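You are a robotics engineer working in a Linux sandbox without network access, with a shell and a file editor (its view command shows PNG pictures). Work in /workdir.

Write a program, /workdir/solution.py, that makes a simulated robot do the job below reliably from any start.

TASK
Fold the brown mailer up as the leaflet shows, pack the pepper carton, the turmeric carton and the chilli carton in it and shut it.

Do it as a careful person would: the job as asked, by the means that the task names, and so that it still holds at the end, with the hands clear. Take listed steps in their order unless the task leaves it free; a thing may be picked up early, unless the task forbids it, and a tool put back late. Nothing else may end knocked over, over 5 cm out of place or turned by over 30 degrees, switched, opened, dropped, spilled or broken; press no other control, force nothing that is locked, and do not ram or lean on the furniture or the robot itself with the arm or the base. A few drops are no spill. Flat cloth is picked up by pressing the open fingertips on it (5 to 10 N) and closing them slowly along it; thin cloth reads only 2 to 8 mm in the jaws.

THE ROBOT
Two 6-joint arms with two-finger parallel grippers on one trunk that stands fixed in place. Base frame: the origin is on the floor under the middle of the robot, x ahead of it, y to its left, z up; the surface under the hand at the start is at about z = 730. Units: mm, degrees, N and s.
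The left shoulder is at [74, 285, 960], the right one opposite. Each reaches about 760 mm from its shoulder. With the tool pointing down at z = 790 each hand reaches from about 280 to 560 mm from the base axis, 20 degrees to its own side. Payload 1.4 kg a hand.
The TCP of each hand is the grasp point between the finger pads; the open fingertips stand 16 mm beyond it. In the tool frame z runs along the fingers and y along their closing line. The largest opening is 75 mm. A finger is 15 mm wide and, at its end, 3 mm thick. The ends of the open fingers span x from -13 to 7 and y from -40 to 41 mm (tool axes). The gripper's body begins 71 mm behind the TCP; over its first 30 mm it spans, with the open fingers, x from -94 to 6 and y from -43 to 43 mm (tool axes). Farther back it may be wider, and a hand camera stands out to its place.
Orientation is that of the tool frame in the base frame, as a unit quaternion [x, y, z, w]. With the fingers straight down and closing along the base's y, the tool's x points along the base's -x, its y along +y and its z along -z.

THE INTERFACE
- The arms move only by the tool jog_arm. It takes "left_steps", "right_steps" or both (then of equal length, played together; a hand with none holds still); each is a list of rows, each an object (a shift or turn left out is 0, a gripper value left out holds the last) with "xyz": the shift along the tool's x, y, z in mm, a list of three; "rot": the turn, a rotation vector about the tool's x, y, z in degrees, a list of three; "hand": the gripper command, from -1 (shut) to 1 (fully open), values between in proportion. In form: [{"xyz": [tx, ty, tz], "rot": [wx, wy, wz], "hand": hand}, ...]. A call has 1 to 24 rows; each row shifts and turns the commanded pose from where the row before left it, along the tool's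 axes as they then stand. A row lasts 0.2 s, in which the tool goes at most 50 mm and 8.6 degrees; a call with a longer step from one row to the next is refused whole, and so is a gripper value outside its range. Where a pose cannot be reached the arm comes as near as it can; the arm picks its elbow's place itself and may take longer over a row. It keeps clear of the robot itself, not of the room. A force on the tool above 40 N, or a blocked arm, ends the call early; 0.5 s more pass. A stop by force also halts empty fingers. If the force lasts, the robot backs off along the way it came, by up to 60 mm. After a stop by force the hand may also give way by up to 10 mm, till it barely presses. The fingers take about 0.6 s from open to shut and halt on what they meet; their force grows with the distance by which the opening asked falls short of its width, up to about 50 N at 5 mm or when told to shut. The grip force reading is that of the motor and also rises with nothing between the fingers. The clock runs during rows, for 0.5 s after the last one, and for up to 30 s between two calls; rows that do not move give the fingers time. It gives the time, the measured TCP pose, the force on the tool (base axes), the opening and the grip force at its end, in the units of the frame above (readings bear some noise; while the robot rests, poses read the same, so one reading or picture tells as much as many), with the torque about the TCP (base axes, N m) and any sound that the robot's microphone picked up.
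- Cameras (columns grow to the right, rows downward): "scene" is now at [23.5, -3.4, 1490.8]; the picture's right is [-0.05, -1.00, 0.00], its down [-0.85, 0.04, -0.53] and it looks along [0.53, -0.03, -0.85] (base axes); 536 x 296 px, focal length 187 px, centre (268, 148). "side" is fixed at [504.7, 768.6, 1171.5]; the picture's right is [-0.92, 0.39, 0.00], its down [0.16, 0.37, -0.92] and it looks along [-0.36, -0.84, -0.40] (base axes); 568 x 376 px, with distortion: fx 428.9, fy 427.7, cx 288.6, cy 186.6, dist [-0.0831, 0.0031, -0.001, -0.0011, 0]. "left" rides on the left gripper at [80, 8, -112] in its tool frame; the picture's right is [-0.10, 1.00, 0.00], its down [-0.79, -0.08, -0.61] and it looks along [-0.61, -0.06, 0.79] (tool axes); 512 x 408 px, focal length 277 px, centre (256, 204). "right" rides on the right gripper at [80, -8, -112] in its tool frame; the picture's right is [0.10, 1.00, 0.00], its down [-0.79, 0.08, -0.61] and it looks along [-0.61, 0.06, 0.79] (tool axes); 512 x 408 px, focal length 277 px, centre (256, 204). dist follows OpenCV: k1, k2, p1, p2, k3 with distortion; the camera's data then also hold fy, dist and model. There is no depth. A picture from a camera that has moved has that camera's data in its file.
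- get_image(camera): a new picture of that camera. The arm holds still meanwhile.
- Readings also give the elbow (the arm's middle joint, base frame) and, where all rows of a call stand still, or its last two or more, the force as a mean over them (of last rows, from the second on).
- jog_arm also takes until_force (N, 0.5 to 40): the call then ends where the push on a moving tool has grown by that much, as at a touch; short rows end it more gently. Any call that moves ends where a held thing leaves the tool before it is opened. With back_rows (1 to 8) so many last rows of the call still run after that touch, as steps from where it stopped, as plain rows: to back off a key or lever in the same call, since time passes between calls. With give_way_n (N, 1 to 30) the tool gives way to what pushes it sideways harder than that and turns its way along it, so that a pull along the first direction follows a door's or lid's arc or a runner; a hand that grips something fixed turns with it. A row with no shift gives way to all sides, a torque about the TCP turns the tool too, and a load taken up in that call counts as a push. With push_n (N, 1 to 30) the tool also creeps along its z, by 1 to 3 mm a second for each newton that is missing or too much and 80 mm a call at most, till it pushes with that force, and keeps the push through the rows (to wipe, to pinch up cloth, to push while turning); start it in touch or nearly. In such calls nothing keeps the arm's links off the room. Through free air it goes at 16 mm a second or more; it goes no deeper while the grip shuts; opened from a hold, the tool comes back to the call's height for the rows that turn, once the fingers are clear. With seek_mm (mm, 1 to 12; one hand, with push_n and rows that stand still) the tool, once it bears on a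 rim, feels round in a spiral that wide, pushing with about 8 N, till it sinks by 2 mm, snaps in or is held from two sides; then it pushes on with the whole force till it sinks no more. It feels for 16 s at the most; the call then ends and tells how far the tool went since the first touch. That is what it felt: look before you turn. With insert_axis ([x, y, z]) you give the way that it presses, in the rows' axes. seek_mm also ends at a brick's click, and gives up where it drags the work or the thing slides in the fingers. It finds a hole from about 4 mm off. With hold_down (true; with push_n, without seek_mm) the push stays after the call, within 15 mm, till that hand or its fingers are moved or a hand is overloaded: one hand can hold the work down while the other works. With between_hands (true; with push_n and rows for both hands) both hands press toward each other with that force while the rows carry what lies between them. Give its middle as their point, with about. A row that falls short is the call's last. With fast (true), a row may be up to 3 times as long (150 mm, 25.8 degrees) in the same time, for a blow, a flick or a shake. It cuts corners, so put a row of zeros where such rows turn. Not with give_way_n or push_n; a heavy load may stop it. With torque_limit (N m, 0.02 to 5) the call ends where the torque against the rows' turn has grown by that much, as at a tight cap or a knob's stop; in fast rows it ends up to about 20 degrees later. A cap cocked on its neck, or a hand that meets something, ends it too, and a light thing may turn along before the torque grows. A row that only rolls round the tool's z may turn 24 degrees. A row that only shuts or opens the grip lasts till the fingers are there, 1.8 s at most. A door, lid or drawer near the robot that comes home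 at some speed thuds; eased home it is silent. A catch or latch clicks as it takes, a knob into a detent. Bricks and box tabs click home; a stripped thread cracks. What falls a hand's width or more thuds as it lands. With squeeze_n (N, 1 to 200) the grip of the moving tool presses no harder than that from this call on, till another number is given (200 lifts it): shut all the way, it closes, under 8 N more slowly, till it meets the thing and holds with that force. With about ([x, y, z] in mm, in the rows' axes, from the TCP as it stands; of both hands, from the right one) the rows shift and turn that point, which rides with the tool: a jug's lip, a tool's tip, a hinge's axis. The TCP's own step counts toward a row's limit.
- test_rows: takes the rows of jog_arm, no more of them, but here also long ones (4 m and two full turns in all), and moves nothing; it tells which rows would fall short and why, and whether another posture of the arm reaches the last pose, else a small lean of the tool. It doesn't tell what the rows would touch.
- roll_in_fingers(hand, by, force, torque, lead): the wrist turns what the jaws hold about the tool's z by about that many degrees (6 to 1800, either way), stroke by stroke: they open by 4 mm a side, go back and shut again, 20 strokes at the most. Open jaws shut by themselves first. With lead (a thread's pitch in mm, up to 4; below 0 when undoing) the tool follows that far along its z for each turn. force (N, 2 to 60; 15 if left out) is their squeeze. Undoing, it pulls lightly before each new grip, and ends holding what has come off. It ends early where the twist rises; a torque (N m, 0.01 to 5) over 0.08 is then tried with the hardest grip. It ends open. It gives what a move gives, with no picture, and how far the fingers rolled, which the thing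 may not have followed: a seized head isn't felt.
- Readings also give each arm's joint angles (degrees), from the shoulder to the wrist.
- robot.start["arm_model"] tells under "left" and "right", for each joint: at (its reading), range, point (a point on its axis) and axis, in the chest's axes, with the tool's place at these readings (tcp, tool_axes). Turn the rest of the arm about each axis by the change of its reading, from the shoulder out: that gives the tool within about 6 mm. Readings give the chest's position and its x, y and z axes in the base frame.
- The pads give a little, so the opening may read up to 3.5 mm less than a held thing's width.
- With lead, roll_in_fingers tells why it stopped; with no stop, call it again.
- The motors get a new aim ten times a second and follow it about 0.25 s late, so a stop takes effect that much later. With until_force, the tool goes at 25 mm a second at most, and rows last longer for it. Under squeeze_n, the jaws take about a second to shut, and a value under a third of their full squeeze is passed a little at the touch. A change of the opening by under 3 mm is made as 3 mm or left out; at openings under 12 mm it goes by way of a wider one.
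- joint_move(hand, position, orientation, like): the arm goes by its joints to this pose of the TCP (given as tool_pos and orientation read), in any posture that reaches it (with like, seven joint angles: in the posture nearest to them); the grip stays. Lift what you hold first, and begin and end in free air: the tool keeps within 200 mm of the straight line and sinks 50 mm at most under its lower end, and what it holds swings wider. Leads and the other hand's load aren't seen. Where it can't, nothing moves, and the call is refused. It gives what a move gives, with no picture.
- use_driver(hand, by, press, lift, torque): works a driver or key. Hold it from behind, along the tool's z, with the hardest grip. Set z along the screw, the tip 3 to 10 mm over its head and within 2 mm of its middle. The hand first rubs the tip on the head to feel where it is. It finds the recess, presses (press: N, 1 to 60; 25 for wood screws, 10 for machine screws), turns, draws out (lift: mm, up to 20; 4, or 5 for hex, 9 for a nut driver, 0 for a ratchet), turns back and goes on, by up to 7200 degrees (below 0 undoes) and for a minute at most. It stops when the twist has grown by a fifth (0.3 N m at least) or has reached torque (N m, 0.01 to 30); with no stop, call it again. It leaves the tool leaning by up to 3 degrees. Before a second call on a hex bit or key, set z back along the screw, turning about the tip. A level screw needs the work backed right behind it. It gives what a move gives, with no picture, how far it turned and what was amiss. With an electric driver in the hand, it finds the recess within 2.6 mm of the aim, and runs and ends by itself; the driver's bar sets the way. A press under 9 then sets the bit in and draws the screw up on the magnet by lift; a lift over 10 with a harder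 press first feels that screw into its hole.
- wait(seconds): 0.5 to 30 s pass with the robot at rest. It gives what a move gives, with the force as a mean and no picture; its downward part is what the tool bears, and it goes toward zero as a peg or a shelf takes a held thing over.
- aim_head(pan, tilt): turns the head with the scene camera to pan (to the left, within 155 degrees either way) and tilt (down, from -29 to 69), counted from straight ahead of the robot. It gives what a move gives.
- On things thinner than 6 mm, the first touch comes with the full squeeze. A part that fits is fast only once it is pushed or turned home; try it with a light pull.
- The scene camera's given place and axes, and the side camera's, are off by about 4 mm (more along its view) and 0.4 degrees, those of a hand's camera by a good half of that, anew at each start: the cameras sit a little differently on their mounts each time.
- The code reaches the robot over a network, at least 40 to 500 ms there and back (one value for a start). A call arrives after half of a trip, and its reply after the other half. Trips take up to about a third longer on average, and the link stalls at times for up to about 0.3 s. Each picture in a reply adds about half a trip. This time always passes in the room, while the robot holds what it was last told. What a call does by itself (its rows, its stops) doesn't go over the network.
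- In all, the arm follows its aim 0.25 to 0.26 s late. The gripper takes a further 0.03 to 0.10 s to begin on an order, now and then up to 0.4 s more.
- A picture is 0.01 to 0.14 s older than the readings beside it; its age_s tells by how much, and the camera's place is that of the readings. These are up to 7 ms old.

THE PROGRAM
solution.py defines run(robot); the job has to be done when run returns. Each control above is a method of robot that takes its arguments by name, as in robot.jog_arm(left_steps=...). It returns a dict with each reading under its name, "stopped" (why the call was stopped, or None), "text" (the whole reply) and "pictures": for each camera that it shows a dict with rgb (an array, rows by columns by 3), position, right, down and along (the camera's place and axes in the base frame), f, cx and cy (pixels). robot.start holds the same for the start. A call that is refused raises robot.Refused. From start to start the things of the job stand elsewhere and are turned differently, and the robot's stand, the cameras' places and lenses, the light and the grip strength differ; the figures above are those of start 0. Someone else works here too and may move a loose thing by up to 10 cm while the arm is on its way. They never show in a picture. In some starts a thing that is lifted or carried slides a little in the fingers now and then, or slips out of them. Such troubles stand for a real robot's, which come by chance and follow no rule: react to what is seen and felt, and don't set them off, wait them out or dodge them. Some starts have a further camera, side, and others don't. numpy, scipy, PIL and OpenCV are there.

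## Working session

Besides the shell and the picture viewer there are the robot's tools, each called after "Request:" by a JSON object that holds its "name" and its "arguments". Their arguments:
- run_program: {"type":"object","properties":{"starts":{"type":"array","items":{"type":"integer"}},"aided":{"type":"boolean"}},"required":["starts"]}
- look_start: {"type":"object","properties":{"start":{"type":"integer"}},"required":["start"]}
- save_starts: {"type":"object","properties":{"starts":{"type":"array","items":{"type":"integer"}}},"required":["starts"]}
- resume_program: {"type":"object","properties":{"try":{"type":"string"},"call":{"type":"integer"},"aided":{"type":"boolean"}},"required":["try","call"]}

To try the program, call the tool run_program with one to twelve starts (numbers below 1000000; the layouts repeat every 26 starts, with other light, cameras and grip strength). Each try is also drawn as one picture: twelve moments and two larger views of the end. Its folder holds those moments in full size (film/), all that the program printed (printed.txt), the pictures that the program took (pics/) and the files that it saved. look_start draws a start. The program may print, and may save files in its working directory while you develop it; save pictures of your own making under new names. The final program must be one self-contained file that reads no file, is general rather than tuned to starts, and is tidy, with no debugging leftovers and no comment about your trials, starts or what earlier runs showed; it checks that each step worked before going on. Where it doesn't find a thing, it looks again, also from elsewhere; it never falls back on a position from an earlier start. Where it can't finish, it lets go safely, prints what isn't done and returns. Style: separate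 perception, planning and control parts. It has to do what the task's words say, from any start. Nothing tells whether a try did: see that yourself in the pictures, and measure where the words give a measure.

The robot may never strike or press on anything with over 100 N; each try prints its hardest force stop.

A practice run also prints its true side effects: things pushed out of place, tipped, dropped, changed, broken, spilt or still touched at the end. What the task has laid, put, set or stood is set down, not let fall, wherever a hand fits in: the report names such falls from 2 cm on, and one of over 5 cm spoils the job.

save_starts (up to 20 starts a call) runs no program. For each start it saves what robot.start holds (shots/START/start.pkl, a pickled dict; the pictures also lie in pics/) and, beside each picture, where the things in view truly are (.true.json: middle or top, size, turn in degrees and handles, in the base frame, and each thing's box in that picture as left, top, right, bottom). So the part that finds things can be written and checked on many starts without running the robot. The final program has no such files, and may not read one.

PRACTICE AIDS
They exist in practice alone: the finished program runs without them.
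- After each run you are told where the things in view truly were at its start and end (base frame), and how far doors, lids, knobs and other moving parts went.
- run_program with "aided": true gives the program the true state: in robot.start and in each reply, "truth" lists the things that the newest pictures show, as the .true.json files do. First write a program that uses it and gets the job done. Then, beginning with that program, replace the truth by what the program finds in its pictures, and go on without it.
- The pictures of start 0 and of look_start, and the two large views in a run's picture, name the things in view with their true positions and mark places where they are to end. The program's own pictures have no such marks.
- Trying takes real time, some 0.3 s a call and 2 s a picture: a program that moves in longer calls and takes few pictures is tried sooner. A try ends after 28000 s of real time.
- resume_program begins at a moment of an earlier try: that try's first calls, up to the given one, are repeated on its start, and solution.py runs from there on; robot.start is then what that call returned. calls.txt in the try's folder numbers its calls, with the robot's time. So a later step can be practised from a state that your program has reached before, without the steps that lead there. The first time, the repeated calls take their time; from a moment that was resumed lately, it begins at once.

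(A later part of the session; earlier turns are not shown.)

Request:
{"name": "run_program", "arguments": {"starts": [31,32,44,48,29,33,36,39,40,41,28,46], "aided": true}}

```text
start 31: the program ran to its end; ended at 563 s after 301 calls; force stops 0; side effects: none; picture: runs/047_start31/film.png
truly, at the start (base frame, mm): brown mailer middle [441.0, 36.0, 741.0], turned -25.0 degrees; pepper carton middle [313.0, 301.0, 748.0], turned -17.0 degrees; brown mailer inside top [442.0, 40.0, 742.0], turned -25.0 degrees; turmeric carton middle [615.0, -208.0, 748.0], turned -98.0 degrees; chilli carton middle [750.0, -226.0, 748.0], turned 1.0 degrees; brown mailer left wall top middle [313.0, 96.0, 741.0], turned to -0.0 degrees (shut 90.0, open 0.0); brown mailer left inner wall middle [288.0, 107.0, 741.0], turned to -0.0 degrees (shut 90.0, open 0.0); brown mailer left outer wall middle [339.0, 84.0, 741.0], turned to 0.0 degrees (shut 90.0, open 0.0); brown mailer left back ear middle [377.0, 143.0, 741.0], turned to 0.0 degrees (shut 90.0, open 0.0); brown mailer left front ear middle [317.0, 16.0, 741.0], turned to -0.0 degrees (shut 90.0, open 0.0); brown mailer left lid wing middle [414.0, 207.0, 741.0], turned to 0.0 degrees (shut 90.0, open 0.0); brown mailer back wall middle [471.0, 101.0, 741.0], turned to -0.0 degrees (shut 90.0, open 0.0); brown mailer front wall middle [410.0, -29.0, 741.0], turned to 0.0 degrees (shut 90.0, open 0.0); brown mailer lid middle [501.0, 165.0, 741.0], turned to -0.0 degrees (shut 90.0, open 0.0); sample parcel work board middle [520.0, 53.0, 735.0], turned -45.0 degrees; brown mailer tuck flap middle [530.0, 227.0, 741.0], turned to -0.0 degrees (shut 90.0, open 0.0)
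truly, at the end (base frame, mm): brown mailer middle [414.0, 104.0, 741.0], turned -69.0 degrees; pepper carton middle [405.0, 160.0, 750.0], turned -70.0 degrees; brown mailer inside top [418.0, 105.0, 742.0], turned -69.0 degrees; turmeric carton middle [427.0, 103.0, 750.0], turned -68.0 degrees; chilli carton middle [523.0, -149.0, 748.0], turned -18.0 degrees; brown mailer left lid wing middle [423.0, 210.0, 839.0], turned to 4.2 degrees (shut 90.0, open 0.0); brown mailer tuck flap middle [460.0, 121.0, 906.0], turned to -0.9 degrees (shut 90.0, open 0.0); brown mailer left wall top middle [385.0, 182.0, 793.0], turned to 92.0 degrees (shut 90.0, open 0.0); brown mailer lid middle [458.0, 120.0, 838.0], turned to -1.5 degrees (shut 90.0, open 0.0); brown mailer right lid wing middle [488.0, 29.0, 839.0], turned to 12.2 degrees (shut 90.0, open 0.0); brown mailer right wall top middle [444.0, 25.0, 793.0], turned to 87.1 degrees (shut 90.0, open 0.0); brown mailer left outer wall middle [384.0, 184.0, 767.0], turned to 89.5 degrees (shut 90.0, open 0.0); brown mailer left front ear middle [360.0, 173.0, 765.0], turned to 89.4 degrees (shut 90.0, open 0.0); brown mailer left inner wall middle [386.0, 180.0, 768.0], turned to 87.2 degrees (shut 90.0, open 0.0); brown mailer left back ear middle [410.0, 191.0, 765.0], turned to 89.4 degrees (shut 90.0, open 0.0); brown mailer right front ear middle [419.0, 16.0, 765.0], turned to 89.4 degrees (shut 90.0, open 0.0)
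truly, parts that move: brown mailer left wall top turns from 90 (shut) to 0 (open) degrees: -0 at the start, -1.1 to 100.6 on the way, 92 at the end; brown mailer left inner wall turns from 90 (shut) to 0 (open) degrees: -0 at the start, -0 to 111.7 on the way, 87.2 at the end; brown mailer left outer wall turns from 90 (shut) to 0 (open) degrees: 0 at the start, -0.1 to 90.5 on the way, 89.5 at the end; brown mailer left back ear turns from 90 (shut) to 0 (open) degrees: 0 at the start, -52 to 170.9 on the way, 89.4 at the end; brown mailer left front ear turns from 90 (shut) to 0 (open) degrees: -0 at the start, -4.3 to 172 on the way, 89.4 at the end; brown mailer left lid wing turns from 90 (shut) to 0 (open) degrees: 0 at the start, -6.6 to 4.2 on the way, 4.2 at the end; brown mailer back wall turns from 90 (shut) to 0 (open) degrees: -0 at the start, -0.1 to 158.5 on the way, 90 at the end; brown mailer front wall turns from 90 (shut) to 0 (open) degrees: 0 at the start, 0 to 146 on the way, 90 at the end
#0 0s looking for the blank
#11 13s folding the front wall up
#71 102s lifting the lid
#90 141s folding the back wall up
#100 177s folding the ears in
#118 220s folding the ears in
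#137 262s rolling the side walls in
#161 314s rolling the side walls in
#184 356s packing the pepper carton
#201 389s packing the turmeric carton
#218 420s packing the chilli carton
While packing the chilli carton: the carton does not go down.
#269 514s packing the chilli carton
While packing the chilli carton: the carton does not go down.
{'topL': 92.0, 'innerL': 87.2, 'outerL': 89.5, 'bearL': 89.4, 'fearL': 89.4, 'wingL': 4.2, 'back': 90.0, 'front': 90.0, 'lid': -1.5, 'tuck': -0.9, 'fearR': 89.4, 'outerR': 89.5, 'topR': 87.1, 'innerR': 92.1, 'bearR': 89.4, 'wingR': 12.2}
CRASH ensure:1794 < ensure:2319 < ensure2:2350 < work:1813 < EXPERIMENT:2355 < run:2338 Failure('packing the chilli carton')

start 32: the program ran to its end; ended at 518 s after 270 calls; force stops 1, the hardest at 40 N; side effects: none; picture: runs/047_start32/film.png
truly, at the start (base frame, mm): brown mailer middle [472.0, 5.0, 741.0], turned -45.0 degrees; pepper carton middle [269.0, 75.0, 748.0], turned -117.0 degrees; brown mailer inside top [474.0, 8.0, 742.0], turned -45.0 degrees; turmeric carton middle [670.0, -270.0, 748.0], turned 139.0 degrees; chilli carton middle [755.0, -199.0, 748.0], turned -151.0 degrees; brown mailer front wall middle [421.0, -46.0, 741.0], turned to 0.0 degrees (shut 90.0, open 0.0); brown mailer right front ear middle [495.0, -118.0, 741.0], turned to -0.0 degrees (shut 90.0, open 0.0); brown mailer left front ear middle [349.0, 28.0, 741.0], turned to -0.0 degrees (shut 90.0, open 0.0); brown mailer left inner wall middle [353.0, 124.0, 741.0], turned to -0.0 degrees (shut 90.0, open 0.0); brown mailer left wall top middle [372.0, 104.0, 741.0], turned to -0.0 degrees (shut 90.0, open 0.0); brown mailer left outer wall middle [392.0, 84.0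, 741.0], turned to 0.0 degrees (shut 90.0, open 0.0); brown mailer right outer wall middle [551.0, -74.0, 741.0], turned to 0.0 degrees (shut 90.0, open 0.0); brown mailer right wall top middle [571.0, -94.0, 741.0], turned to -0.0 degrees (shut 90.0, open 0.0); brown mailer left back ear middle [448.0, 127.0, 741.0], turned to 0.0 degrees (shut 90.0, open 0.0); brown mailer right inner wall middle [590.0, -114.0, 741.0], turned to -0.0 degrees (shut 90.0, open 0.0); brown mailer right back ear middle [594.0, -18.0, 741.0], turned to 0.0 degrees (shut 90.0, open 0.0)
truly, at the end (base frame, mm): brown mailer middle [376.0, 120.0, 741.0], turned -59.0 degrees; pepper carton middle [353.0, 161.0, 750.0], turned -57.0 degrees; brown mailer inside top [380.0, 122.0, 742.0], turned -59.0 degrees; turmeric carton middle [530.0, -119.0, 748.0], turned 108.0 degrees; chilli carton middle [755.0, -199.0, 748.0], turned -151.0 degrees; brown mailer left lid wing middle [369.0, 228.0, 839.0], turned to 0.3 degrees (shut 90.0, open 0.0); brown mailer tuck flap middle [423.0, 148.0, 905.0], turned to -0.5 degrees (shut 90.0, open 0.0); brown mailer left wall top middle [333.0, 192.0, 793.0], turned to 89.4 degrees (shut 90.0, open 0.0); brown mailer lid middle [419.0, 146.0, 838.0], turned to -4.2 degrees (shut 90.0, open 0.0); brown mailer left outer wall middle [332.0, 194.0, 767.0], turned to 89.5 degrees (shut 90.0, open 0.0); brown mailer left inner wall middle [334.0, 189.0, 768.0], turned to 89.8 degrees (shut 90.0, open 0.0); brown mailer left back ear middle [356.0, 205.0, 765.0], turned to 89.4 degrees (shut 90.0, open 0.0); brown mailer left front ear middle [310.0, 178.0, 765.0], turned to 89.4 degrees (shut 90.0, open 0.0); brown mailer right wall top middle [419.0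, 48.0, 793.0], turned to 91.0 degrees (shut 90.0, open 0.0); brown mailer front wall middle [337.0, 96.0, 767.0], turned to 90.0 degrees (shut 90.0, open 0.0); brown mailer right lid wing middle [465.0, 61.0, 839.0], turned to 12.3 degrees (shut 90.0, open 0.0)
truly, parts that move: brown mailer front wall turns from 90 (shut) to 0 (open) degrees: 0 at the start, 0 to 146.6 on the way, 90 at the end; brown mailer right front ear turns from 90 (shut) to 0 (open) degrees: -0 at the start, -16.3 to 166.4 on the way, 89.4 at the end; brown mailer left front ear turns from 90 (shut) to 0 (open) degrees: -0 at the start, -4.8 to 172 on the way, 89.4 at the end; brown mailer left inner wall turns from 90 (shut) to 0 (open) degrees: -0 at the start, -0 to 113.4 on the way, 89.8 at the end; brown mailer left wall top turns from 90 (shut) to 0 (open) degrees: -0 at the start, -0.8 to 100.5 on the way, 89.4 at the end; brown mailer left outer wall turns from 90 (shut) to 0 (open) degrees: 0 at the start, -0.1 to 90.5 on the way, 89.5 at the end; brown mailer right outer wall turns from 90 (shut) to 0 (open) degrees: 0 at the start, 0 to 90.5 on the way, 89.5 at the end; brown mailer right wall top turns from 90 (shut) to 0 (open) degrees: -0 at the start, -0 to 99.1 on the way, 91 at the end
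#0 0s looking for the blank
#11 14s folding the front wall up
#86 131s lifting the lid
#105 172s folding the back wall up
#115 209s folding the ears in
#133 255s folding the ears in
#152 299s rolling the side walls in
#176 353s rolling the side walls in
#199 396s packing the pepper carton
#225 438s packing the turmeric carton
While packing the turmeric carton: stopped in row 6 (right hand): the force on the tool passed its limit at 40 N (the readings are from after the stop); the commanded pose is now the measured one.
#238 460s packing the turmeric carton
While packing the turmeric carton: the mailer is not where it was.
While looking again: stopped in row 13 (right hand): the held thing left the tool; the commanded pose is now the measured one.
{'front': 90.0, 'fearR': 89.4, 'fearL': 89.4, 'innerL': 89.8, 'topL': 89.4, 'outerL': 89.5, 'outerR': 89.5, 'topR': 91.0, 'bearL': 89.4, 'innerR': 88.2, 'bearR': 89.4, 'wingL': 0.3, 'back': 89.7, 'lid': -4.2, 'tuck': -0.5, 'wingR': 12.3}
CRASH ensure:1794 < ensure:2319 < ensure2:2350 < work:1813 < EXPERIMENT:2355 < run:2338 Failure('packing the turmeric carton')

start 44: the program ran to its end; ended at 672 s after 325 calls; force stops 0; side effects: none; picture: runs/047_start44/film.png
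truly, at the start (base frame, mm): brown mailer middle [499.0, -104.0, 741.0], turned -47.0 degrees; pepper carton middle [331.0, 228.0, 748.0], turned -5.0 degrees; brown mailer inside top [502.0, -101.0, 742.0], turned -47.0 degrees; turmeric carton middle [676.0, -260.0, 748.0], turned -31.0 degrees; chilli carton middle [768.0, -223.0, 748.0], turned 61.0 degrees; brown mailer left inner wall middle [385.0, 20.0, 741.0], turned to -0.0 degrees (shut 90.0, open 0.0); brown mailer front wall middle [446.0, -152.0, 741.0], turned to 0.0 degrees (shut 90.0, open 0.0); brown mailer left front ear middle [377.0, -75.0, 741.0], turned to -0.0 degrees (shut 90.0, open 0.0); brown mailer left wall top middle [404.0, 0.0, 741.0], turned to -0.0 degrees (shut 90.0, open 0.0); brown mailer left outer wall middle [423.0, -21.0, 741.0], turned to 0.0 degrees (shut 90.0, open 0.0); brown mailer right front ear middle [517.0, -227.0, 741.0], turned to -0.0 degrees (shut 90.0, open 0.0); brown mailer left back ear middle [481.0, 20.0, 741.0], turned to 0.0 degrees (shut 90.0, open 0.0); sample parcel work board middle [487.0, 8.0, 735.0], turned -45.0 degrees; brown mailer right outer wall middle [574.0, -186.0, 741.0], turned to 0.0 degrees (shut 90.0, open 0.0); brown mailer right wall top middle [594.0, -207.0, 741.0], turned to -0.0 degrees (shut 90.0, open 0.0); brown mailer back wall middle [552.0, -55.0, 741.0], turned to -0.0 degrees (shut 90.0, open 0.0)
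truly, at the end (base frame, mm): brown mailer middle [393.0, -2.0, 741.0], turned -92.0 degrees; pepper carton middle [407.0, 36.0, 750.0], turned -89.0 degrees; brown mailer inside top [397.0, -2.0, 742.0], turned -92.0 degrees; turmeric carton middle [403.0, -4.0, 750.0], turned -89.0 degrees; chilli carton middle [397.0, -48.0, 750.0], turned 86.0 degrees; brown mailer right wall top middle [390.0, -86.0, 793.0], turned to 89.5 degrees (shut 90.0, open 0.0); brown mailer left wall top middle [396.0, 81.0, 793.0], turned to 89.8 degrees (shut 90.0, open 0.0); brown mailer right front ear middle [363.0, -85.0, 766.0], turned to 89.4 degrees (shut 90.0, open 0.0); brown mailer right lid wing middle [389.0, -75.0, 773.0], turned to 103.3 degrees (shut 90.0, open 0.0); brown mailer left front ear middle [370.0, 82.0, 766.0], turned to 89.4 degrees (shut 90.0, open 0.0); brown mailer left lid wing middle [395.0, 74.0, 773.0], turned to 92.6 degrees (shut 90.0, open 0.0); brown mailer right inner wall middle [390.0, -83.0, 768.0], turned to 89.7 degrees (shut 90.0, open 0.0); brown mailer right outer wall middle [390.0, -88.0, 767.0], turned to 89.5 degrees (shut 90.0, open 0.0); brown mailer left inner wall middle [396.0, 79.0, 768.0], turned to 89.4 degrees (shut 90.0, open 0.0); brown mailer left outer wall middle [396.0, 84.0, 767.0], turned to 89.5 degrees (shut 90.0, open 0.0); brown mailer lid middle [393.0, -2.0, 792.0], turned to 90.0 degrees (shut 90.0, open 0.0)
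truly, parts that move: brown mailer left inner wall turns from 90 (shut) to 0 (open) degrees: -0 at the start, -0 to 111.5 on the way, 89.4 at the end; brown mailer front wall turns from 90 (shut) to 0 (open) degrees: 0 at the start, 0 to 143.9 on the way, 89.1 at the end; brown mailer left front ear turns from 90 (shut) to 0 (open) degrees: -0 at the start, -0 to 172 on the way, 89.4 at the end; brown mailer left wall top turns from 90 (shut) to 0 (open) degrees: -0 at the start, -0.9 to 100.7 on the way, 89.8 at the end; brown mailer left outer wall turns from 90 (shut) to 0 (open) degrees: 0 at the start, -0.1 to 90.5 on the way, 89.5 at the end; brown mailer right front ear turns from 90 (shut) to 0 (open) degrees: -0 at the start, -10.6 to 172 on the way, 89.4 at the end; brown mailer left back ear turns from 90 (shut) to 0 (open) degrees: 0 at the start, -44.8 to 171.1 on the way, 89.4 at the end; brown mailer right outer wall turns from 90 (shut) to 0 (open) degrees: 0 at the start, 0 to 90.5 on the way, 89.5 at the end
#0 0s looking for the blank
#11 15s folding the front wall up
#77 121s lifting the lid
#96 163s folding the back wall up
#106 200s folding the ears in
#124 245s folding the ears in
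#134 275s folding the ears in
#153 320s rolling the side walls in
#177 374s rolling the side walls in
#200 419s packing the pepper carton
#217 455s packing the turmeric carton
#243 504s packing the chilli carton
#279 575s pushing the cartons together
#286 588s shutting the lid
{'innerL': 89.4, 'front': 89.1, 'fearL': 89.4, 'topL': 89.8, 'outerL': 89.5, 'fearR': 89.4, 'bearL': 89.4, 'outerR': 89.5, 'topR': 89.5, 'back': 91.4, 'wingL': 92.6, 'lid': 90.0, 'innerR': 89.7, 'bearR': 89.4, 'wingR': 103.3, 'tuck': 89.6}
ALL DONE 669.5

start 48: the program ran to its end; ended at 491 s after 240 calls; force stops 2, the hardest at 46 N; side effects: none; picture: runs/047_start48/film.png
truly, at the start (base frame, mm): brown mailer middle [472.0, 5.0, 741.0], turned -45.0 degrees; pepper carton middle [330.0, 288.0, 748.0], turned -161.0 degrees; brown mailer inside top [474.0, 8.0, 742.0], turned -45.0 degrees; turmeric carton middle [609.0, -233.0, 748.0], turned 159.0 degrees; chilli carton middle [763.0, -155.0, 748.0], turned -72.0 degrees; brown mailer front wall middle [421.0, -46.0, 741.0], turned to 0.0 degrees (shut 90.0, open 0.0); brown mailer right front ear middle [495.0, -118.0, 741.0], turned to -0.0 degrees (shut 90.0, open 0.0); brown mailer left front ear middle [349.0, 28.0, 741.0], turned to -0.0 degrees (shut 90.0, open 0.0); brown mailer left inner wall middle [353.0, 124.0, 741.0], turned to -0.0 degrees (shut 90.0, open 0.0); brown mailer left wall top middle [372.0, 104.0, 741.0], turned to -0.0 degrees (shut 90.0, open 0.0); brown mailer left outer wall middle [392.0, 84.0, 741.0], turned to 0.0 degrees (shut 90.0, open 0.0); brown mailer right outer wall middle [551.0, -74.0, 741.0], turned to 0.0 degrees (shut 90.0, open 0.0); brown mailer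 left back ear middle [448.0, 127.0, 741.0], turned to 0.0 degrees (shut 90.0, open 0.0); brown mailer right wall top middle [571.0, -94.0, 741.0], turned to -0.0 degrees (shut 90.0, open 0.0); brown mailer right inner wall middle [590.0, -114.0, 741.0], turned to -0.0 degrees (shut 90.0, open 0.0); brown mailer back wall middle [523.0, 56.0, 741.0], turned to -0.0 degrees (shut 90.0, open 0.0)
truly, at the end (base frame, mm): brown mailer middle [404.0, 47.0, 741.0], turned -90.0 degrees; pepper carton middle [335.0, 400.0, 748.0], turned -132.0 degrees; brown mailer inside top [408.0, 47.0, 742.0], turned -90.0 degrees; turmeric carton middle [609.0, -233.0, 748.0], turned 159.0 degrees; chilli carton middle [763.0, -155.0, 748.0], turned -72.0 degrees; brown mailer right inner wall middle [404.0, -57.0, 804.0], turned to 76.7 degrees (shut 90.0, open 0.0); brown mailer right wall top middle [404.0, -73.0, 784.0], turned to 4.5 degrees (shut 90.0, open 0.0); brown mailer right front ear middle [370.0, -37.0, 770.0], turned to 89.0 degrees (shut 90.0, open 0.0); brown mailer right lid wing middle [474.0, -49.0, 836.0], turned to 9.8 degrees (shut 90.0, open 0.0); brown mailer left lid wing middle [472.0, 143.0, 836.0], turned to 16.0 degrees (shut 90.0, open 0.0); brown mailer right outer wall middle [404.0, -55.0, 761.0], turned to 51.4 degrees (shut 90.0, open 0.0); brown mailer right back ear middle [437.0, -35.0, 769.0], turned to 94.9 degrees (shut 90.0, open 0.0); brown mailer front wall middle [351.0, 47.0, 766.0], turned to 74.6 degrees (shut 90.0, open 0.0); brown mailer left front ear middle [354.0, 150.0, 765.0], turned to 9.2 degrees (shut 90.0, open 0.0); brown mailer tuck flap middle [498.0, 47.0, 898.0], turned to -0.5 degrees (shut 90.0, open 0.0); brown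 mailer lid middle [477.0, 47.0, 834.0], turned to -3.2 degrees (shut 90.0, open 0.0)
truly, parts that move: brown mailer front wall turns from 90 (shut) to 0 (open) degrees: 0 at the start, 0 to 144.7 on the way, 74.6 at the end; brown mailer right front ear turns from 90 (shut) to 0 (open) degrees: -0 at the start, -12.1 to 170.5 on the way, 89 at the end; brown mailer left front ear turns from 90 (shut) to 0 (open) degrees: -0 at the start, -1.8 to 9.2 on the way, 9.2 at the end; brown mailer left inner wall turns from 90 (shut) to 0 (open) degrees: -0 at the start, -0 to 1.3 on the way, 0.8 at the end; brown mailer left wall top turns from 90 (shut) to 0 (open) degrees: -0 at the start, -1 to 5.5 on the way, 0.9 at the end; brown mailer left outer wall turns from 90 (shut) to 0 (open) degrees: 0 at the start, -1.1 to 2.7 on the way, 0.7 at the end; brown mailer right outer wall turns from 90 (shut) to 0 (open) degrees: 0 at the start, -0.1 to 90.5 on the way, 51.4 at the end; brown mailer left back ear turns from 90 (shut) to 0 (open) degrees: 0 at the start, -11.3 to 167.6 on the way, 87.1 at the end
#0 0s looking for the blank
#11 15s folding the front wall up
#86 138s lifting the lid
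#105 182s folding the back wall up
While folding the back wall up: stopped in row 8 (right hand): the force on the tool passed its limit at 40 N (the readings are from after the stop); the commanded pose is now the measured one.
#119 219s folding the ears in
#137 263s folding the ears in
#144 284s folding the ears in
#163 330s folding the ears in
#170 346s rolling the side walls in
#207 424s rolling the side walls in
While rolling the side walls in: stopped in row 9 (right hand): the force on the tool passed its limit at 46 N (the readings are from after the stop); the commanded pose is now the measured one.
{'front': 74.6, 'fearR': 89.0, 'fearL': 9.2, 'innerL': 0.8, 'topL': 0.9, 'outerL': 0.7, 'outerR': 51.4, 'bearL': 87.1, 'topR': 4.5, 'innerR': 76.7, 'back': 75.1, 'wingL': 16.0, 'lid': -3.2, 'bearR': 94.9, 'wingR': 9.8, 'tuck': -0.5}
CRASH ensure:1794 < ensure:2319 < ensure2:2350 < work:1811 < EXPERIMENT:2355 < run:2338 Failure('rolling the side walls in')

start 29: the program ran to its end; ended at 686 s after 304 calls; force stops 0; side effects: none; picture: runs/047_start29/film.png
truly, at the start (base frame, mm): brown mailer middle [472.0, -66.0, 741.0], turned -45.0 degrees; pepper carton middle [310.0, 218.0, 748.0], turned -2.0 degrees; brown mailer inside top [474.0, -63.0, 742.0], turned -45.0 degrees; turmeric carton middle [591.0, -317.0, 748.0], turned 116.0 degrees; chilli carton middle [670.0, -124.0, 748.0], turned 160.0 degrees; brown mailer front wall middle [421.0, -116.0, 741.0], turned to 0.0 degrees (shut 90.0, open 0.0); brown mailer left inner wall middle [353.0, 53.0, 741.0], turned to -0.0 degrees (shut 90.0, open 0.0); brown mailer left wall top middle [372.0, 33.0, 741.0], turned to -0.0 degrees (shut 90.0, open 0.0); brown mailer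 right front ear middle [495.0, -188.0, 741.0], turned to -0.0 degrees (shut 90.0, open 0.0); brown mailer left front ear middle [349.0, -43.0, 741.0], turned to -0.0 degrees (shut 90.0, open 0.0); brown mailer left outer wall middle [392.0, 13.0, 741.0], turned to 0.0 degrees (shut 90.0, open 0.0); brown mailer left back ear middle [448.0, 57.0, 741.0], turned to 0.0 degrees (shut 90.0, open 0.0); brown mailer right outer wall middle [551.0, -145.0, 741.0], turned to 0.0 degrees (shut 90.0, open 0.0); brown mailer right wall top middle [571.0, -165.0, 741.0], turned to -0.0 degrees (shut 90.0, open 0.0); brown mailer right inner wall middle [590.0, -185.0, 741.0], turned to -0.0 degrees (shut 90.0, open 0.0); brown mailer left lid wing middle [505.0, 104.0, 741.0], turned to 0.0 degrees (shut 90.0, open 0.0)
truly, at the end (base frame, mm): brown mailer middle [400.0, 14.0, 741.0], turned -92.0 degrees; pepper carton middle [412.0, 54.0, 750.0], turned 90.0 degrees; brown mailer inside top [404.0, 14.0, 742.0], turned -92.0 degrees; turmeric carton middle [411.0, 14.0, 750.0], turned 90.0 degrees; chilli carton middle [406.0, -33.0, 750.0], turned 88.0 degrees; brown mailer right wall top middle [398.0, -70.0, 793.0], turned to 84.6 degrees (shut 90.0, open 0.0); brown mailer left wall top middle [403.0, 98.0, 793.0], turned to 91.2 degrees (shut 90.0, open 0.0); brown mailer right front ear middle [371.0, -69.0, 766.0], turned to 89.4 degrees (shut 90.0, open 0.0); brown mailer left front ear middle [376.0, 98.0, 766.0], turned to 89.4 degrees (shut 90.0, open 0.0); brown mailer right lid wing middle [397.0, -59.0, 774.0], turned to 103.3 degrees (shut 90.0, open 0.0); brown mailer left lid wing middle [402.0, 90.0, 773.0], turned to 94.0 degrees (shut 90.0, open 0.0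); brown mailer right inner wall middle [398.0, -67.0, 768.0], turned to 94.6 degrees (shut 90.0, open 0.0); brown mailer right outer wall middle [398.0, -72.0, 767.0], turned to 89.5 degrees (shut 90.0, open 0.0); brown mailer left outer wall middle [403.0, 100.0, 767.0], turned to 89.5 degrees (shut 90.0, open 0.0); brown mailer left inner wall middle [403.0, 95.0, 768.0], turned to 88.0 degrees (shut 90.0, open 0.0); brown mailer lid middle [400.0, 14.0, 792.0], turned to 89.7 degrees (shut 90.0, open 0.0)
truly, parts that move: brown mailer front wall turns from 90 (shut) to 0 (open) degrees: 0 at the start, 0 to 145.1 on the way, 89 at the end; brown mailer left inner wall turns from 90 (shut) to 0 (open) degrees: -0 at the start, -0 to 109 on the way, 88 at the end; brown mailer left wall top turns from 90 (shut) to 0 (open) degrees: -0 at the start, -0.9 to 103.4 on the way, 91.2 at the end; brown mailer right front ear turns from 90 (shut) to 0 (open) degrees: -0 at the start, -13.1 to 172 on the way, 89.4 at the end; brown mailer left front ear turns from 90 (shut) to 0 (open) degrees: -0 at the start, -4.4 to 172 on the way, 89.4 at the end; brown mailer left outer wall turns from 90 (shut) to 0 (open) degrees: 0 at the start, -0.1 to 90.5 on the way, 89.5 at the end; brown mailer left back ear turns from 90 (shut) to 0 (open) degrees: 0 at the start, -49.8 to 172 on the way, 89.4 at the end; brown mailer right outer wall turns from 90 (shut) to 0 (open) degrees: 0 at the start, 0 to 90.5 on the way, 89.5 at the end
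#0 0s looking for the blank
#11 17s folding the front wall up
#75 135s lifting the lid
#94 180s folding the back wall up
#104 220s folding the ears in
#122 270s folding the ears in
#141 320s rolling the side walls in
#175 395s rolling the side walls in
#198 445s packing the pepper carton
#215 484s packing the turmeric carton
#232 522s packing the chilli carton
#258 577s pushing the cartons together
#265 591s shutting the lid
{'front': 89.0, 'innerL': 88.0, 'topL': 91.2, 'fearR': 89.4, 'fearL': 89.4, 'outerL': 89.5, 'bearL': 89.4, 'outerR': 89.5, 'topR': 84.6, 'innerR': 94.6, 'wingL': 94.0, 'back': 91.5, 'lid': 89.7, 'bearR': 89.4, 'wingR': 103.3, 'tuck': 89.8}
ALL DONE 680.6

start 33: the program ran to its end; ended at 591 s after 312 calls; force stops 0; side effects: none; picture: runs/047_start33/film.png
truly, at the start (base frame, mm): brown mailer middle [401.0, -66.0, 741.0], turned -45.0 degrees; pepper carton middle [216.0, 95.0, 748.0], turned 106.0 degrees; brown mailer inside top [404.0, -63.0, 742.0], turned -45.0 degrees; turmeric carton middle [538.0, -317.0, 748.0], turned 133.0 degrees; chilli carton middle [593.0, -133.0, 748.0], turned 123.0 degrees; brown mailer left inner wall middle [282.0, 53.0, 741.0], turned to -0.0 degrees (shut 90.0, open 0.0); brown mailer left wall top middle [302.0, 33.0, 741.0], turned to -0.0 degrees (shut 90.0, open 0.0); brown mailer left back ear middle [378.0, 57.0, 741.0], turned to 0.0 degrees (shut 90.0, open 0.0); brown mailer left outer wall middle [322.0, 13.0, 741.0], turned to 0.0 degrees (shut 90.0, open 0.0); brown mailer left lid wing middle [434.0, 104.0, 741.0], turned to 0.0 degrees (shut 90.0, open 0.0); brown mailer left front ear middle [278.0, -43.0, 741.0], turned to -0.0 degrees (shut 90.0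, open 0.0); brown mailer back wall middle [452.0, -15.0, 741.0], turned to -0.0 degrees (shut 90.0, open 0.0); sample parcel work board middle [449.0, -18.0, 735.0], turned -45.0 degrees; brown mailer right front ear middle [424.0, -188.0, 741.0], turned to -0.0 degrees (shut 90.0, open 0.0); brown mailer front wall middle [350.0, -116.0, 741.0], turned to 0.0 degrees (shut 90.0, open 0.0); brown mailer lid middle [502.0, 35.0, 741.0], turned to -0.0 degrees (shut 90.0, open 0.0)
truly, at the end (base frame, mm): brown mailer middle [371.0, 46.0, 741.0], turned -85.0 degrees; pepper carton middle [368.0, 97.0, 750.0], turned 95.0 degrees; brown mailer inside top [375.0, 47.0, 742.0], turned -85.0 degrees; turmeric carton middle [542.0, -313.0, 748.0], turned 134.0 degrees; chilli carton middle [620.0, -193.0, 748.0], turned 113.0 degrees; brown mailer left lid wing middle [411.0, 147.0, 839.0], turned to -1.4 degrees (shut 90.0, open 0.0); brown mailer right lid wing middle [423.0, -45.0, 839.0], turned to 15.6 degrees (shut 90.0, open 0.0); brown mailer left wall top middle [363.0, 130.0, 793.0], turned to 90.3 degrees (shut 90.0, open 0.0); brown mailer tuck flap middle [424.0, 51.0, 905.0], turned to 0.5 degrees (shut 90.0, open 0.0); brown mailer right wall top middle [378.0, -37.0, 793.0], turned to 88.2 degrees (shut 90.0, open 0.0); brown mailer left front ear middle [337.0, 127.0, 765.0], turned to 89.4 degrees (shut 90.0, open 0.0); brown mailer right front ear middle [352.0, -39.0, 765.0], turned to 89.4 degrees (shut 90.0, open 0.0); brown mailer left outer wall middle [363.0, 132.0, 767.0], turned to 89.5 degrees (shut 90.0, open 0.0); brown mailer left inner wall middle [363.0, 127.0, 768.0], turned to 88.9 degrees (shut 90.0, open 0.0); brown mailer lid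 middle [420.0, 51.0, 838.0], turned to -2.8 degrees (shut 90.0, open 0.0); brown mailer right inner wall middle [378.0, -34.0, 768.0], turned to 91.0 degrees (shut 90.0, open 0.0)
truly, parts that move: brown mailer left inner wall turns from 90 (shut) to 0 (open) degrees: -0 at the start, -0 to 109 on the way, 88.9 at the end; brown mailer left wall top turns from 90 (shut) to 0 (open) degrees: -0 at the start, -1.1 to 100.7 on the way, 90.3 at the end; brown mailer left back ear turns from 90 (shut) to 0 (open) degrees: 0 at the start, -46 to 172 on the way, 89.4 at the end; brown mailer left outer wall turns from 90 (shut) to 0 (open) degrees: 0 at the start, -0.1 to 90.5 on the way, 89.5 at the end; brown mailer left lid wing turns from 90 (shut) to 0 (open) degrees: 0 at the start, -13.7 to 0 on the way, -1.4 at the end; brown mailer left front ear turns from 90 (shut) to 0 (open) degrees: -0 at the start, -8.9 to 172 on the way, 89.4 at the end; brown mailer back wall turns from 90 (shut) to 0 (open) degrees: -0 at the start, -0 to 157 on the way, 89.5 at the end; brown mailer right front ear turns from 90 (shut) to 0 (open) degrees: -0 at the start, -20.1 to 172 on the way, 89.4 at the end
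#0 0s looking for the blank
#11 13s folding the front wall up
#85 122s lifting the lid
#104 159s folding the back wall up
#114 196s folding the ears in
#132 240s folding the ears in
#142 269s folding the ears in
#161 310s rolling the side walls in
#184 360s rolling the side walls in
#207 402s packing the pepper carton
While packing the pepper carton: no free way (22 mm short).
#231 450s packing the pepper carton
#254 487s packing the turmeric carton
While packing the turmeric carton: no free way (21 mm short).
#278 533s packing the turmeric carton
While packing the turmeric carton: no free way (21 mm short).
{'innerL': 88.9, 'topL': 90.3, 'bearL': 89.4, 'outerL': 89.5, 'wingL': -1.4, 'fearL': 89.4, 'back': 89.5, 'fearR': 89.4, 'front': 89.5, 'lid': -2.8, 'innerR': 91.0, 'topR': 88.2, 'outerR': 89.5, 'bearR': 89.4, 'wingR': 15.6, 'tuck': 0.5}
CRASH ensure:1794 < ensure:2319 < ensure2:2350 < work:1813 < EXPERIMENT:2355 < run:2338 Failure('packing the turmeric carton')

start 36: the program ran to its end; ended at 544 s after 230 calls; force stops 0; side effects: none; picture: runs/047_start36/film.png
truly, at the start (base frame, mm): brown mailer middle [400.0, 29.0, 741.0], turned -171.0 degrees; pepper carton middle [184.0, 120.0, 748.0], turned -130.0 degrees; brown mailer inside top [400.0, 25.0, 742.0], turned -171.0 degrees; turmeric carton middle [544.0, -255.0, 748.0], turned 122.0 degrees; chilli carton middle [629.0, -329.0, 748.0], turned 107.0 degrees; brown mailer right front ear middle [287.0, 83.0, 741.0], turned to -0.0 degrees (shut 90.0, open 0.0); brown mailer right outer wall middle [289.0, 12.0, 741.0], turned to 0.0 degrees (shut 90.0, open 0.0); brown mailer right wall top middle [261.0, 8.0, 741.0], turned to -0.0 degrees (shut 90.0, open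 0.0); brown mailer right inner wall middle [234.0, 4.0, 741.0], turned to -0.0 degrees (shut 90.0, open 0.0); brown mailer right back ear middle [308.0, -56.0, 741.0], turned to 0.0 degrees (shut 90.0, open 0.0); brown mailer front wall middle [389.0, 100.0, 741.0], turned to 0.0 degrees (shut 90.0, open 0.0); brown mailer back wall middle [410.0, -42.0, 741.0], turned to -0.0 degrees (shut 90.0, open 0.0); brown mailer right lid wing middle [326.0, -128.0, 741.0], turned to 0.0 degrees (shut 90.0, open 0.0); sample parcel work board middle [449.0, -18.0, 735.0], turned -45.0 degrees; brown mailer lid middle [421.0, -112.0, 741.0], turned to -0.0 degrees (shut 90.0, open 0.0); brown mailer left front ear middle [491.0, 114.0, 741.0], turned to -0.0 degrees (shut 90.0, open 0.0)
truly, at the end (base frame, mm): brown mailer middle [383.0, -31.0, 741.0], turned -87.0 degrees; pepper carton middle [184.0, 120.0, 748.0], turned -130.0 degrees; brown mailer inside top [387.0, -30.0, 742.0], turned -87.0 degrees; turmeric carton middle [631.0, -241.0, 748.0], turned 142.0 degrees; chilli carton middle [629.0, -329.0, 748.0], turned 107.0 degrees; brown mailer left lid wing middle [429.0, 68.0, 839.0], turned to -0.8 degrees (shut 90.0, open 0.0); brown mailer right lid wing middle [433.0, -124.0, 839.0], turned to 12.5 degrees (shut 90.0, open 0.0); brown mailer left wall top middle [379.0, 53.0, 793.0], turned to 87.8 degrees (shut 90.0, open 0.0); brown mailer right wall top middle [387.0, -114.0, 793.0], turned to 85.1 degrees (shut 90.0, open 0.0); brown mailer tuck flap middle [439.0, -28.0, 905.0], turned to -0.2 degrees (shut 90.0, open 0.0); brown mailer left front ear middle [353.0, 52.0, 765.0], turned to 89.4 degrees (shut 90.0, open 0.0); brown mailer right front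 ear middle [360.0, -115.0, 765.0], turned to 89.4 degrees (shut 90.0, open 0.0); brown mailer left inner wall middle [379.0, 50.0, 768.0], turned to 91.4 degrees (shut 90.0, open 0.0); brown mailer left outer wall middle [379.0, 55.0, 767.0], turned to 89.5 degrees (shut 90.0, open 0.0); brown mailer right inner wall middle [387.0, -111.0, 768.0], turned to 94.0 degrees (shut 90.0, open 0.0); brown mailer right outer wall middle [387.0, -116.0, 767.0], turned to 89.5 degrees (shut 90.0, open 0.0)
truly, parts that move: brown mailer right front ear turns from 90 (shut) to 0 (open) degrees: -0 at the start, -18.8 to 172 on the way, 89.4 at the end; brown mailer right outer wall turns from 90 (shut) to 0 (open) degrees: 0 at the start, 0 to 90.5 on the way, 89.5 at the end; brown mailer right wall top turns from 90 (shut) to 0 (open) degrees: -0 at the start, -0 to 102.1 on the way, 85.1 at the end; brown mailer right inner wall turns from 90 (shut) to 0 (open) degrees: -0 at the start, -0 to 110.1 on the way, 94 at the end; brown mailer right back ear turns from 90 (shut) to 0 (open) degrees: 0 at the start, -56.1 to 171.9 on the way, 89.4 at the end; brown mailer front wall turns from 90 (shut) to 0 (open) degrees: 0 at the start, 0 to 147.6 on the way, 89.7 at the end; brown mailer back wall turns from 90 (shut) to 0 (open) degrees: -0 at the start, -0.1 to 159.6 on the way, 89.2 at the end; brown mailer right lid wing turns from 90 (shut) to 0 (open) degrees: 0 at the start, 0 to 22.3 on the way, 12.5 at the end
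#0 0s looking for the blank
#11 16s folding the front wall up
#86 153s lifting the lid
#105 199s folding the back wall up
#115 240s folding the ears in
#133 292s folding the ears in
#140 314s folding the ears in
#159 362s rolling the side walls in
#183 421s rolling the side walls in
#206 470s packing the pepper carton
While packing the pepper carton: the pepper carton is out of reach.
#218 518s packing the pepper carton
While packing the pepper carton: the pepper carton is out of reach.
{'fearR': 89.4, 'outerR': 89.5, 'topR': 85.1, 'innerR': 94.0, 'bearR': 89.4, 'front': 89.7, 'back': 89.2, 'wingR': 12.5, 'lid': -3.7, 'fearL': 89.4, 'tuck': -0.2, 'wingL': -0.8, 'bearL': 89.4, 'outerL': 89.5, 'topL': 87.8, 'innerL': 91.4}
CRASH ensure:1794 < ensure:2319 < ensure2:2350 < work:1813 < EXPERIMENT:2355 < run:2338 Failure('packing the pepper carton')

start 39: the program ran to its end; ended at 617 s after 293 calls; force stops 0; side effects: none; picture: runs/047_start39/film.png
truly, at the start (base frame, mm): brown mailer middle [401.0, -66.0, 741.0], turned -45.0 degrees; pepper carton middle [216.0, 7.0, 748.0], turned -156.0 degrees; brown mailer inside top [404.0, -63.0, 742.0], turned -45.0 degrees; turmeric carton middle [617.0, -248.0, 748.0], turned 51.0 degrees; chilli carton middle [595.0, -140.0, 748.0], turned 114.0 degrees; brown mailer left inner wall middle [282.0, 53.0, 741.0], turned to -0.0 degrees (shut 90.0, open 0.0); brown mailer left wall top middle [302.0, 33.0, 741.0], turned to -0.0 degrees (shut 90.0, open 0.0); brown mailer left outer wall middle [322.0, 13.0, 741.0], turned to 0.0 degrees (shut 90.0, open 0.0); brown mailer left front ear middle [278.0, -43.0, 741.0], turned to -0.0 degrees (shut 90.0, open 0.0); brown mailer left back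 ear middle [378.0, 57.0, 741.0], turned to 0.0 degrees (shut 90.0, open 0.0); brown mailer front wall middle [350.0, -116.0, 741.0], turned to 0.0 degrees (shut 90.0, open 0.0); brown mailer left lid wing middle [434.0, 104.0, 741.0], turned to 0.0 degrees (shut 90.0, open 0.0); brown mailer back wall middle [452.0, -15.0, 741.0], turned to -0.0 degrees (shut 90.0, open 0.0); sample parcel work board middle [449.0, -18.0, 735.0], turned -45.0 degrees; brown mailer right front ear middle [424.0, -188.0, 741.0], turned to -0.0 degrees (shut 90.0, open 0.0); brown mailer lid middle [502.0, 35.0, 741.0], turned to -0.0 degrees (shut 90.0, open 0.0)
truly, at the end (base frame, mm): brown mailer middle [382.0, -22.0, 741.0], turned -91.0 degrees; pepper carton middle [384.0, 18.0, 750.0], turned -90.0 degrees; brown mailer inside top [386.0, -22.0, 742.0], turned -91.0 degrees; turmeric carton middle [390.0, -22.0, 750.0], turned 90.0 degrees; chilli carton middle [387.0, -69.0, 750.0], turned 88.0 degrees; brown mailer right wall top middle [381.0, -106.0, 793.0], turned to 88.3 degrees (shut 90.0, open 0.0); brown mailer left wall top middle [384.0, 62.0, 793.0], turned to 88.3 degrees (shut 90.0, open 0.0); brown mailer right lid wing middle [380.0, -95.0, 774.0], turned to 102.8 degrees (shut 90.0, open 0.0); brown mailer right front ear middle [354.0, -105.0, 766.0], turned to 89.4 degrees (shut 90.0, open 0.0); brown mailer left front ear middle [357.0, 62.0, 766.0], turned to 89.4 degrees (shut 90.0, open 0.0); brown mailer left lid wing middle [383.0, 55.0, 774.0], turned to 91.9 degrees (shut 90.0, open 0.0); brown mailer right inner wall middle [381.0, -103.0, 768.0], turned to 90.9 degrees (shut 90.0, open 0.0); brown mailer right outer wall middle [381.0, -108.0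, 767.0], turned to 89.5 degrees (shut 90.0, open 0.0); brown mailer left inner wall middle [384.0, 59.0, 768.0], turned to 90.9 degrees (shut 90.0, open 0.0); brown mailer left outer wall middle [384.0, 64.0, 767.0], turned to 89.5 degrees (shut 90.0, open 0.0); brown mailer lid middle [382.0, -22.0, 793.0], turned to 88.6 degrees (shut 90.0, open 0.0)
truly, parts that move: brown mailer left inner wall turns from 90 (shut) to 0 (open) degrees: -0 at the start, -0 to 115.8 on the way, 90.9 at the end; brown mailer left wall top turns from 90 (shut) to 0 (open) degrees: -0 at the start, -1.1 to 100.8 on the way, 88.3 at the end; brown mailer left outer wall turns from 90 (shut) to 0 (open) degrees: 0 at the start, -0.2 to 90.5 on the way, 89.5 at the end; brown mailer left front ear turns from 90 (shut) to 0 (open) degrees: -0 at the start, -7.3 to 172 on the way, 89.4 at the end; brown mailer left back ear turns from 90 (shut) to 0 (open) degrees: 0 at the start, -47.3 to 172 on the way, 89.4 at the end; brown mailer front wall turns from 90 (shut) to 0 (open) degrees: 0 at the start, 0 to 146.9 on the way, 89 at the end; brown mailer left lid wing turns from 90 (shut) to 0 (open) degrees: 0 at the start, -11.9 to 172 on the way, 91.9 at the end; brown mailer back wall turns from 90 (shut) to 0 (open) degrees: -0 at the start, -0 to 157.3 on the way, 91.5 at the end
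#0 0s looking for the blank
#11 15s folding the front wall up
#66 111s lifting the lid
#86 155s folding the back wall up
#96 193s folding the ears in
#114 239s folding the ears in
#133 284s rolling the side walls in
#157 339s rolling the side walls in
#185 393s packing the pepper carton
#213 454s packing the turmeric carton
#230 486s packing the chilli carton
#247 519s pushing the cartons together
#254 532s shutting the lid
{'innerL': 90.9, 'topL': 88.3, 'outerL': 89.5, 'fearL': 89.4, 'bearL': 89.4, 'front': 89.0, 'wingL': 91.9, 'back': 91.5, 'fearR': 89.4, 'lid': 88.6, 'innerR': 90.9, 'topR': 88.3, 'outerR': 89.5, 'bearR': 89.4, 'wingR': 102.8, 'tuck': 90.9}
ALL DONE 614.0

start 40: the program ran to its end; ended at 547 s after 295 calls; force stops 0; side effects: none; picture: runs/047_start40/film.png
truly, at the start (base frame, mm): brown mailer middle [432.0, -94.0, 741.0], turned -18.0 degrees; pepper carton middle [230.0, 196.0, 748.0], turned 140.0 degrees; brown mailer inside top [433.0, -90.0, 742.0], turned -18.0 degrees; turmeric carton middle [706.0, -233.0, 748.0], turned 90.0 degrees; chilli carton middle [591.0, -336.0, 748.0], turned 142.0 degrees; brown mailer left inner wall middle [272.0, -43.0, 741.0], turned to -0.0 degrees (shut 90.0, open 0.0); brown mailer left front ear middle [312.0, -130.0, 741.0], turned to -0.0 degrees (shut 90.0, open 0.0); brown mailer left back ear middle [355.0, 4.0, 741.0], turned to 0.0 degrees (shut 90.0, open 0.0); brown mailer left wall top middle [298.0, -51.0, 741.0], turned to -0.0 degrees (shut 90.0, open 0.0); brown mailer front wall middle [410.0, -162.0, 741.0], turned to 0.0 degrees (shut 90.0, open 0.0); brown mailer left lid wing middle [383.0, 72.0, 741.0], turned to 0.0 degrees (shut 90.0, open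 0.0); brown mailer left outer wall middle [325.0, -60.0, 741.0], turned to 0.0 degrees (shut 90.0, open 0.0); sample parcel work board middle [438.0, -10.0, 735.0], turned -45.0 degrees; brown mailer right front ear middle [509.0, -192.0, 741.0], turned to -0.0 degrees (shut 90.0, open 0.0); brown mailer back wall middle [454.0, -25.0, 741.0], turned to -0.0 degrees (shut 90.0, open 0.0); brown mailer lid middle [475.0, 42.0, 741.0], turned to -0.0 degrees (shut 90.0, open 0.0)
truly, at the end (base frame, mm): brown mailer middle [376.0, -25.0, 741.0], turned -95.0 degrees; pepper carton middle [372.0, 19.0, 750.0], turned 86.0 degrees; brown mailer inside top [380.0, -26.0, 742.0], turned -95.0 degrees; turmeric carton middle [379.0, -22.0, 750.0], turned 86.0 degrees; chilli carton middle [379.0, -63.0, 750.0], turned 84.0 degrees; brown mailer right wall top middle [369.0, -109.0, 793.0], turned to 85.8 degrees (shut 90.0, open 0.0); brown mailer left wall top middle [384.0, 58.0, 793.0], turned to 90.0 degrees (shut 90.0, open 0.0); brown mailer right front ear middle [342.0, -106.0, 766.0], turned to 89.4 degrees (shut 90.0, open 0.0); brown mailer right lid wing middle [369.0, -98.0, 773.0], turned to 103.3 degrees (shut 90.0, open 0.0); brown mailer left front ear middle [357.0, 60.0, 766.0], turned to 89.4 degrees (shut 90.0, open 0.0); brown mailer right inner wall middle [369.0, -106.0, 768.0], turned to 93.4 degrees (shut 90.0, open 0.0); brown mailer right outer wall middle [369.0, -111.0, 767.0], turned to 89.5 degrees (shut 90.0, open 0.0); brown mailer left lid wing middle [382.0, 51.0, 773.0], turned to 92.8 degrees (shut 90.0, open 0.0); brown mailer left inner wall middle [383.0, 55.0, 768.0], turned to 89.2 degrees (shut 90.0, open 0.0); brown mailer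 left outer wall middle [384.0, 60.0, 767.0], turned to 89.5 degrees (shut 90.0, open 0.0); brown mailer lid middle [376.0, -25.0, 792.0], turned to 90.3 degrees (shut 90.0, open 0.0)
truly, parts that move: brown mailer left inner wall turns from 90 (shut) to 0 (open) degrees: -0 at the start, -0 to 103.3 on the way, 89.2 at the end; brown mailer left front ear turns from 90 (shut) to 0 (open) degrees: -0 at the start, -4.7 to 172 on the way, 89.4 at the end; brown mailer left back ear turns from 90 (shut) to 0 (open) degrees: 0 at the start, -49.6 to 172 on the way, 89.4 at the end; brown mailer left wall top turns from 90 (shut) to 0 (open) degrees: -0 at the start, -0.8 to 101.3 on the way, 90 at the end; brown mailer front wall turns from 90 (shut) to 0 (open) degrees: 0 at the start, 0 to 146.6 on the way, 89.1 at the end; brown mailer left lid wing turns from 90 (shut) to 0 (open) degrees: 0 at the start, -6.9 to 172 on the way, 92.8 at the end; brown mailer left outer wall turns from 90 (shut) to 0 (open) degrees: 0 at the start, -0.1 to 90.5 on the way, 89.5 at the end; brown mailer right front ear turns from 90 (shut) to 0 (open) degrees: -0 at the start, -16.2 to 172 on the way, 89.4 at the end
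#0 0s looking for the blank
#11 13s folding the front wall up
#68 94s lifting the lid
#87 131s folding the back wall up
#97 166s folding the ears in
#115 207s folding the ears in
#134 247s rolling the side walls in
#158 296s rolling the side walls in
#180 338s packing the pepper carton
#206 385s packing the turmeric carton
#232 428s packing the chilli carton
#249 457s pushing the cartons together
#256 468s shutting the lid
{'innerL': 89.2, 'fearL': 89.4, 'bearL': 89.4, 'topL': 90.0, 'front': 89.1, 'wingL': 92.8, 'outerL': 89.5, 'fearR': 89.4, 'back': 91.3, 'lid': 90.3, 'tuck': 89.3, 'wingR': 103.3, 'outerR': 89.5, 'topR': 85.8, 'innerR': 93.4, 'bearR': 89.4}
ALL DONE 545.1

start 41: the program ran to its end; ended at 591 s after 300 calls; force stops 0; side effects: none; picture: runs/047_start41/film.png
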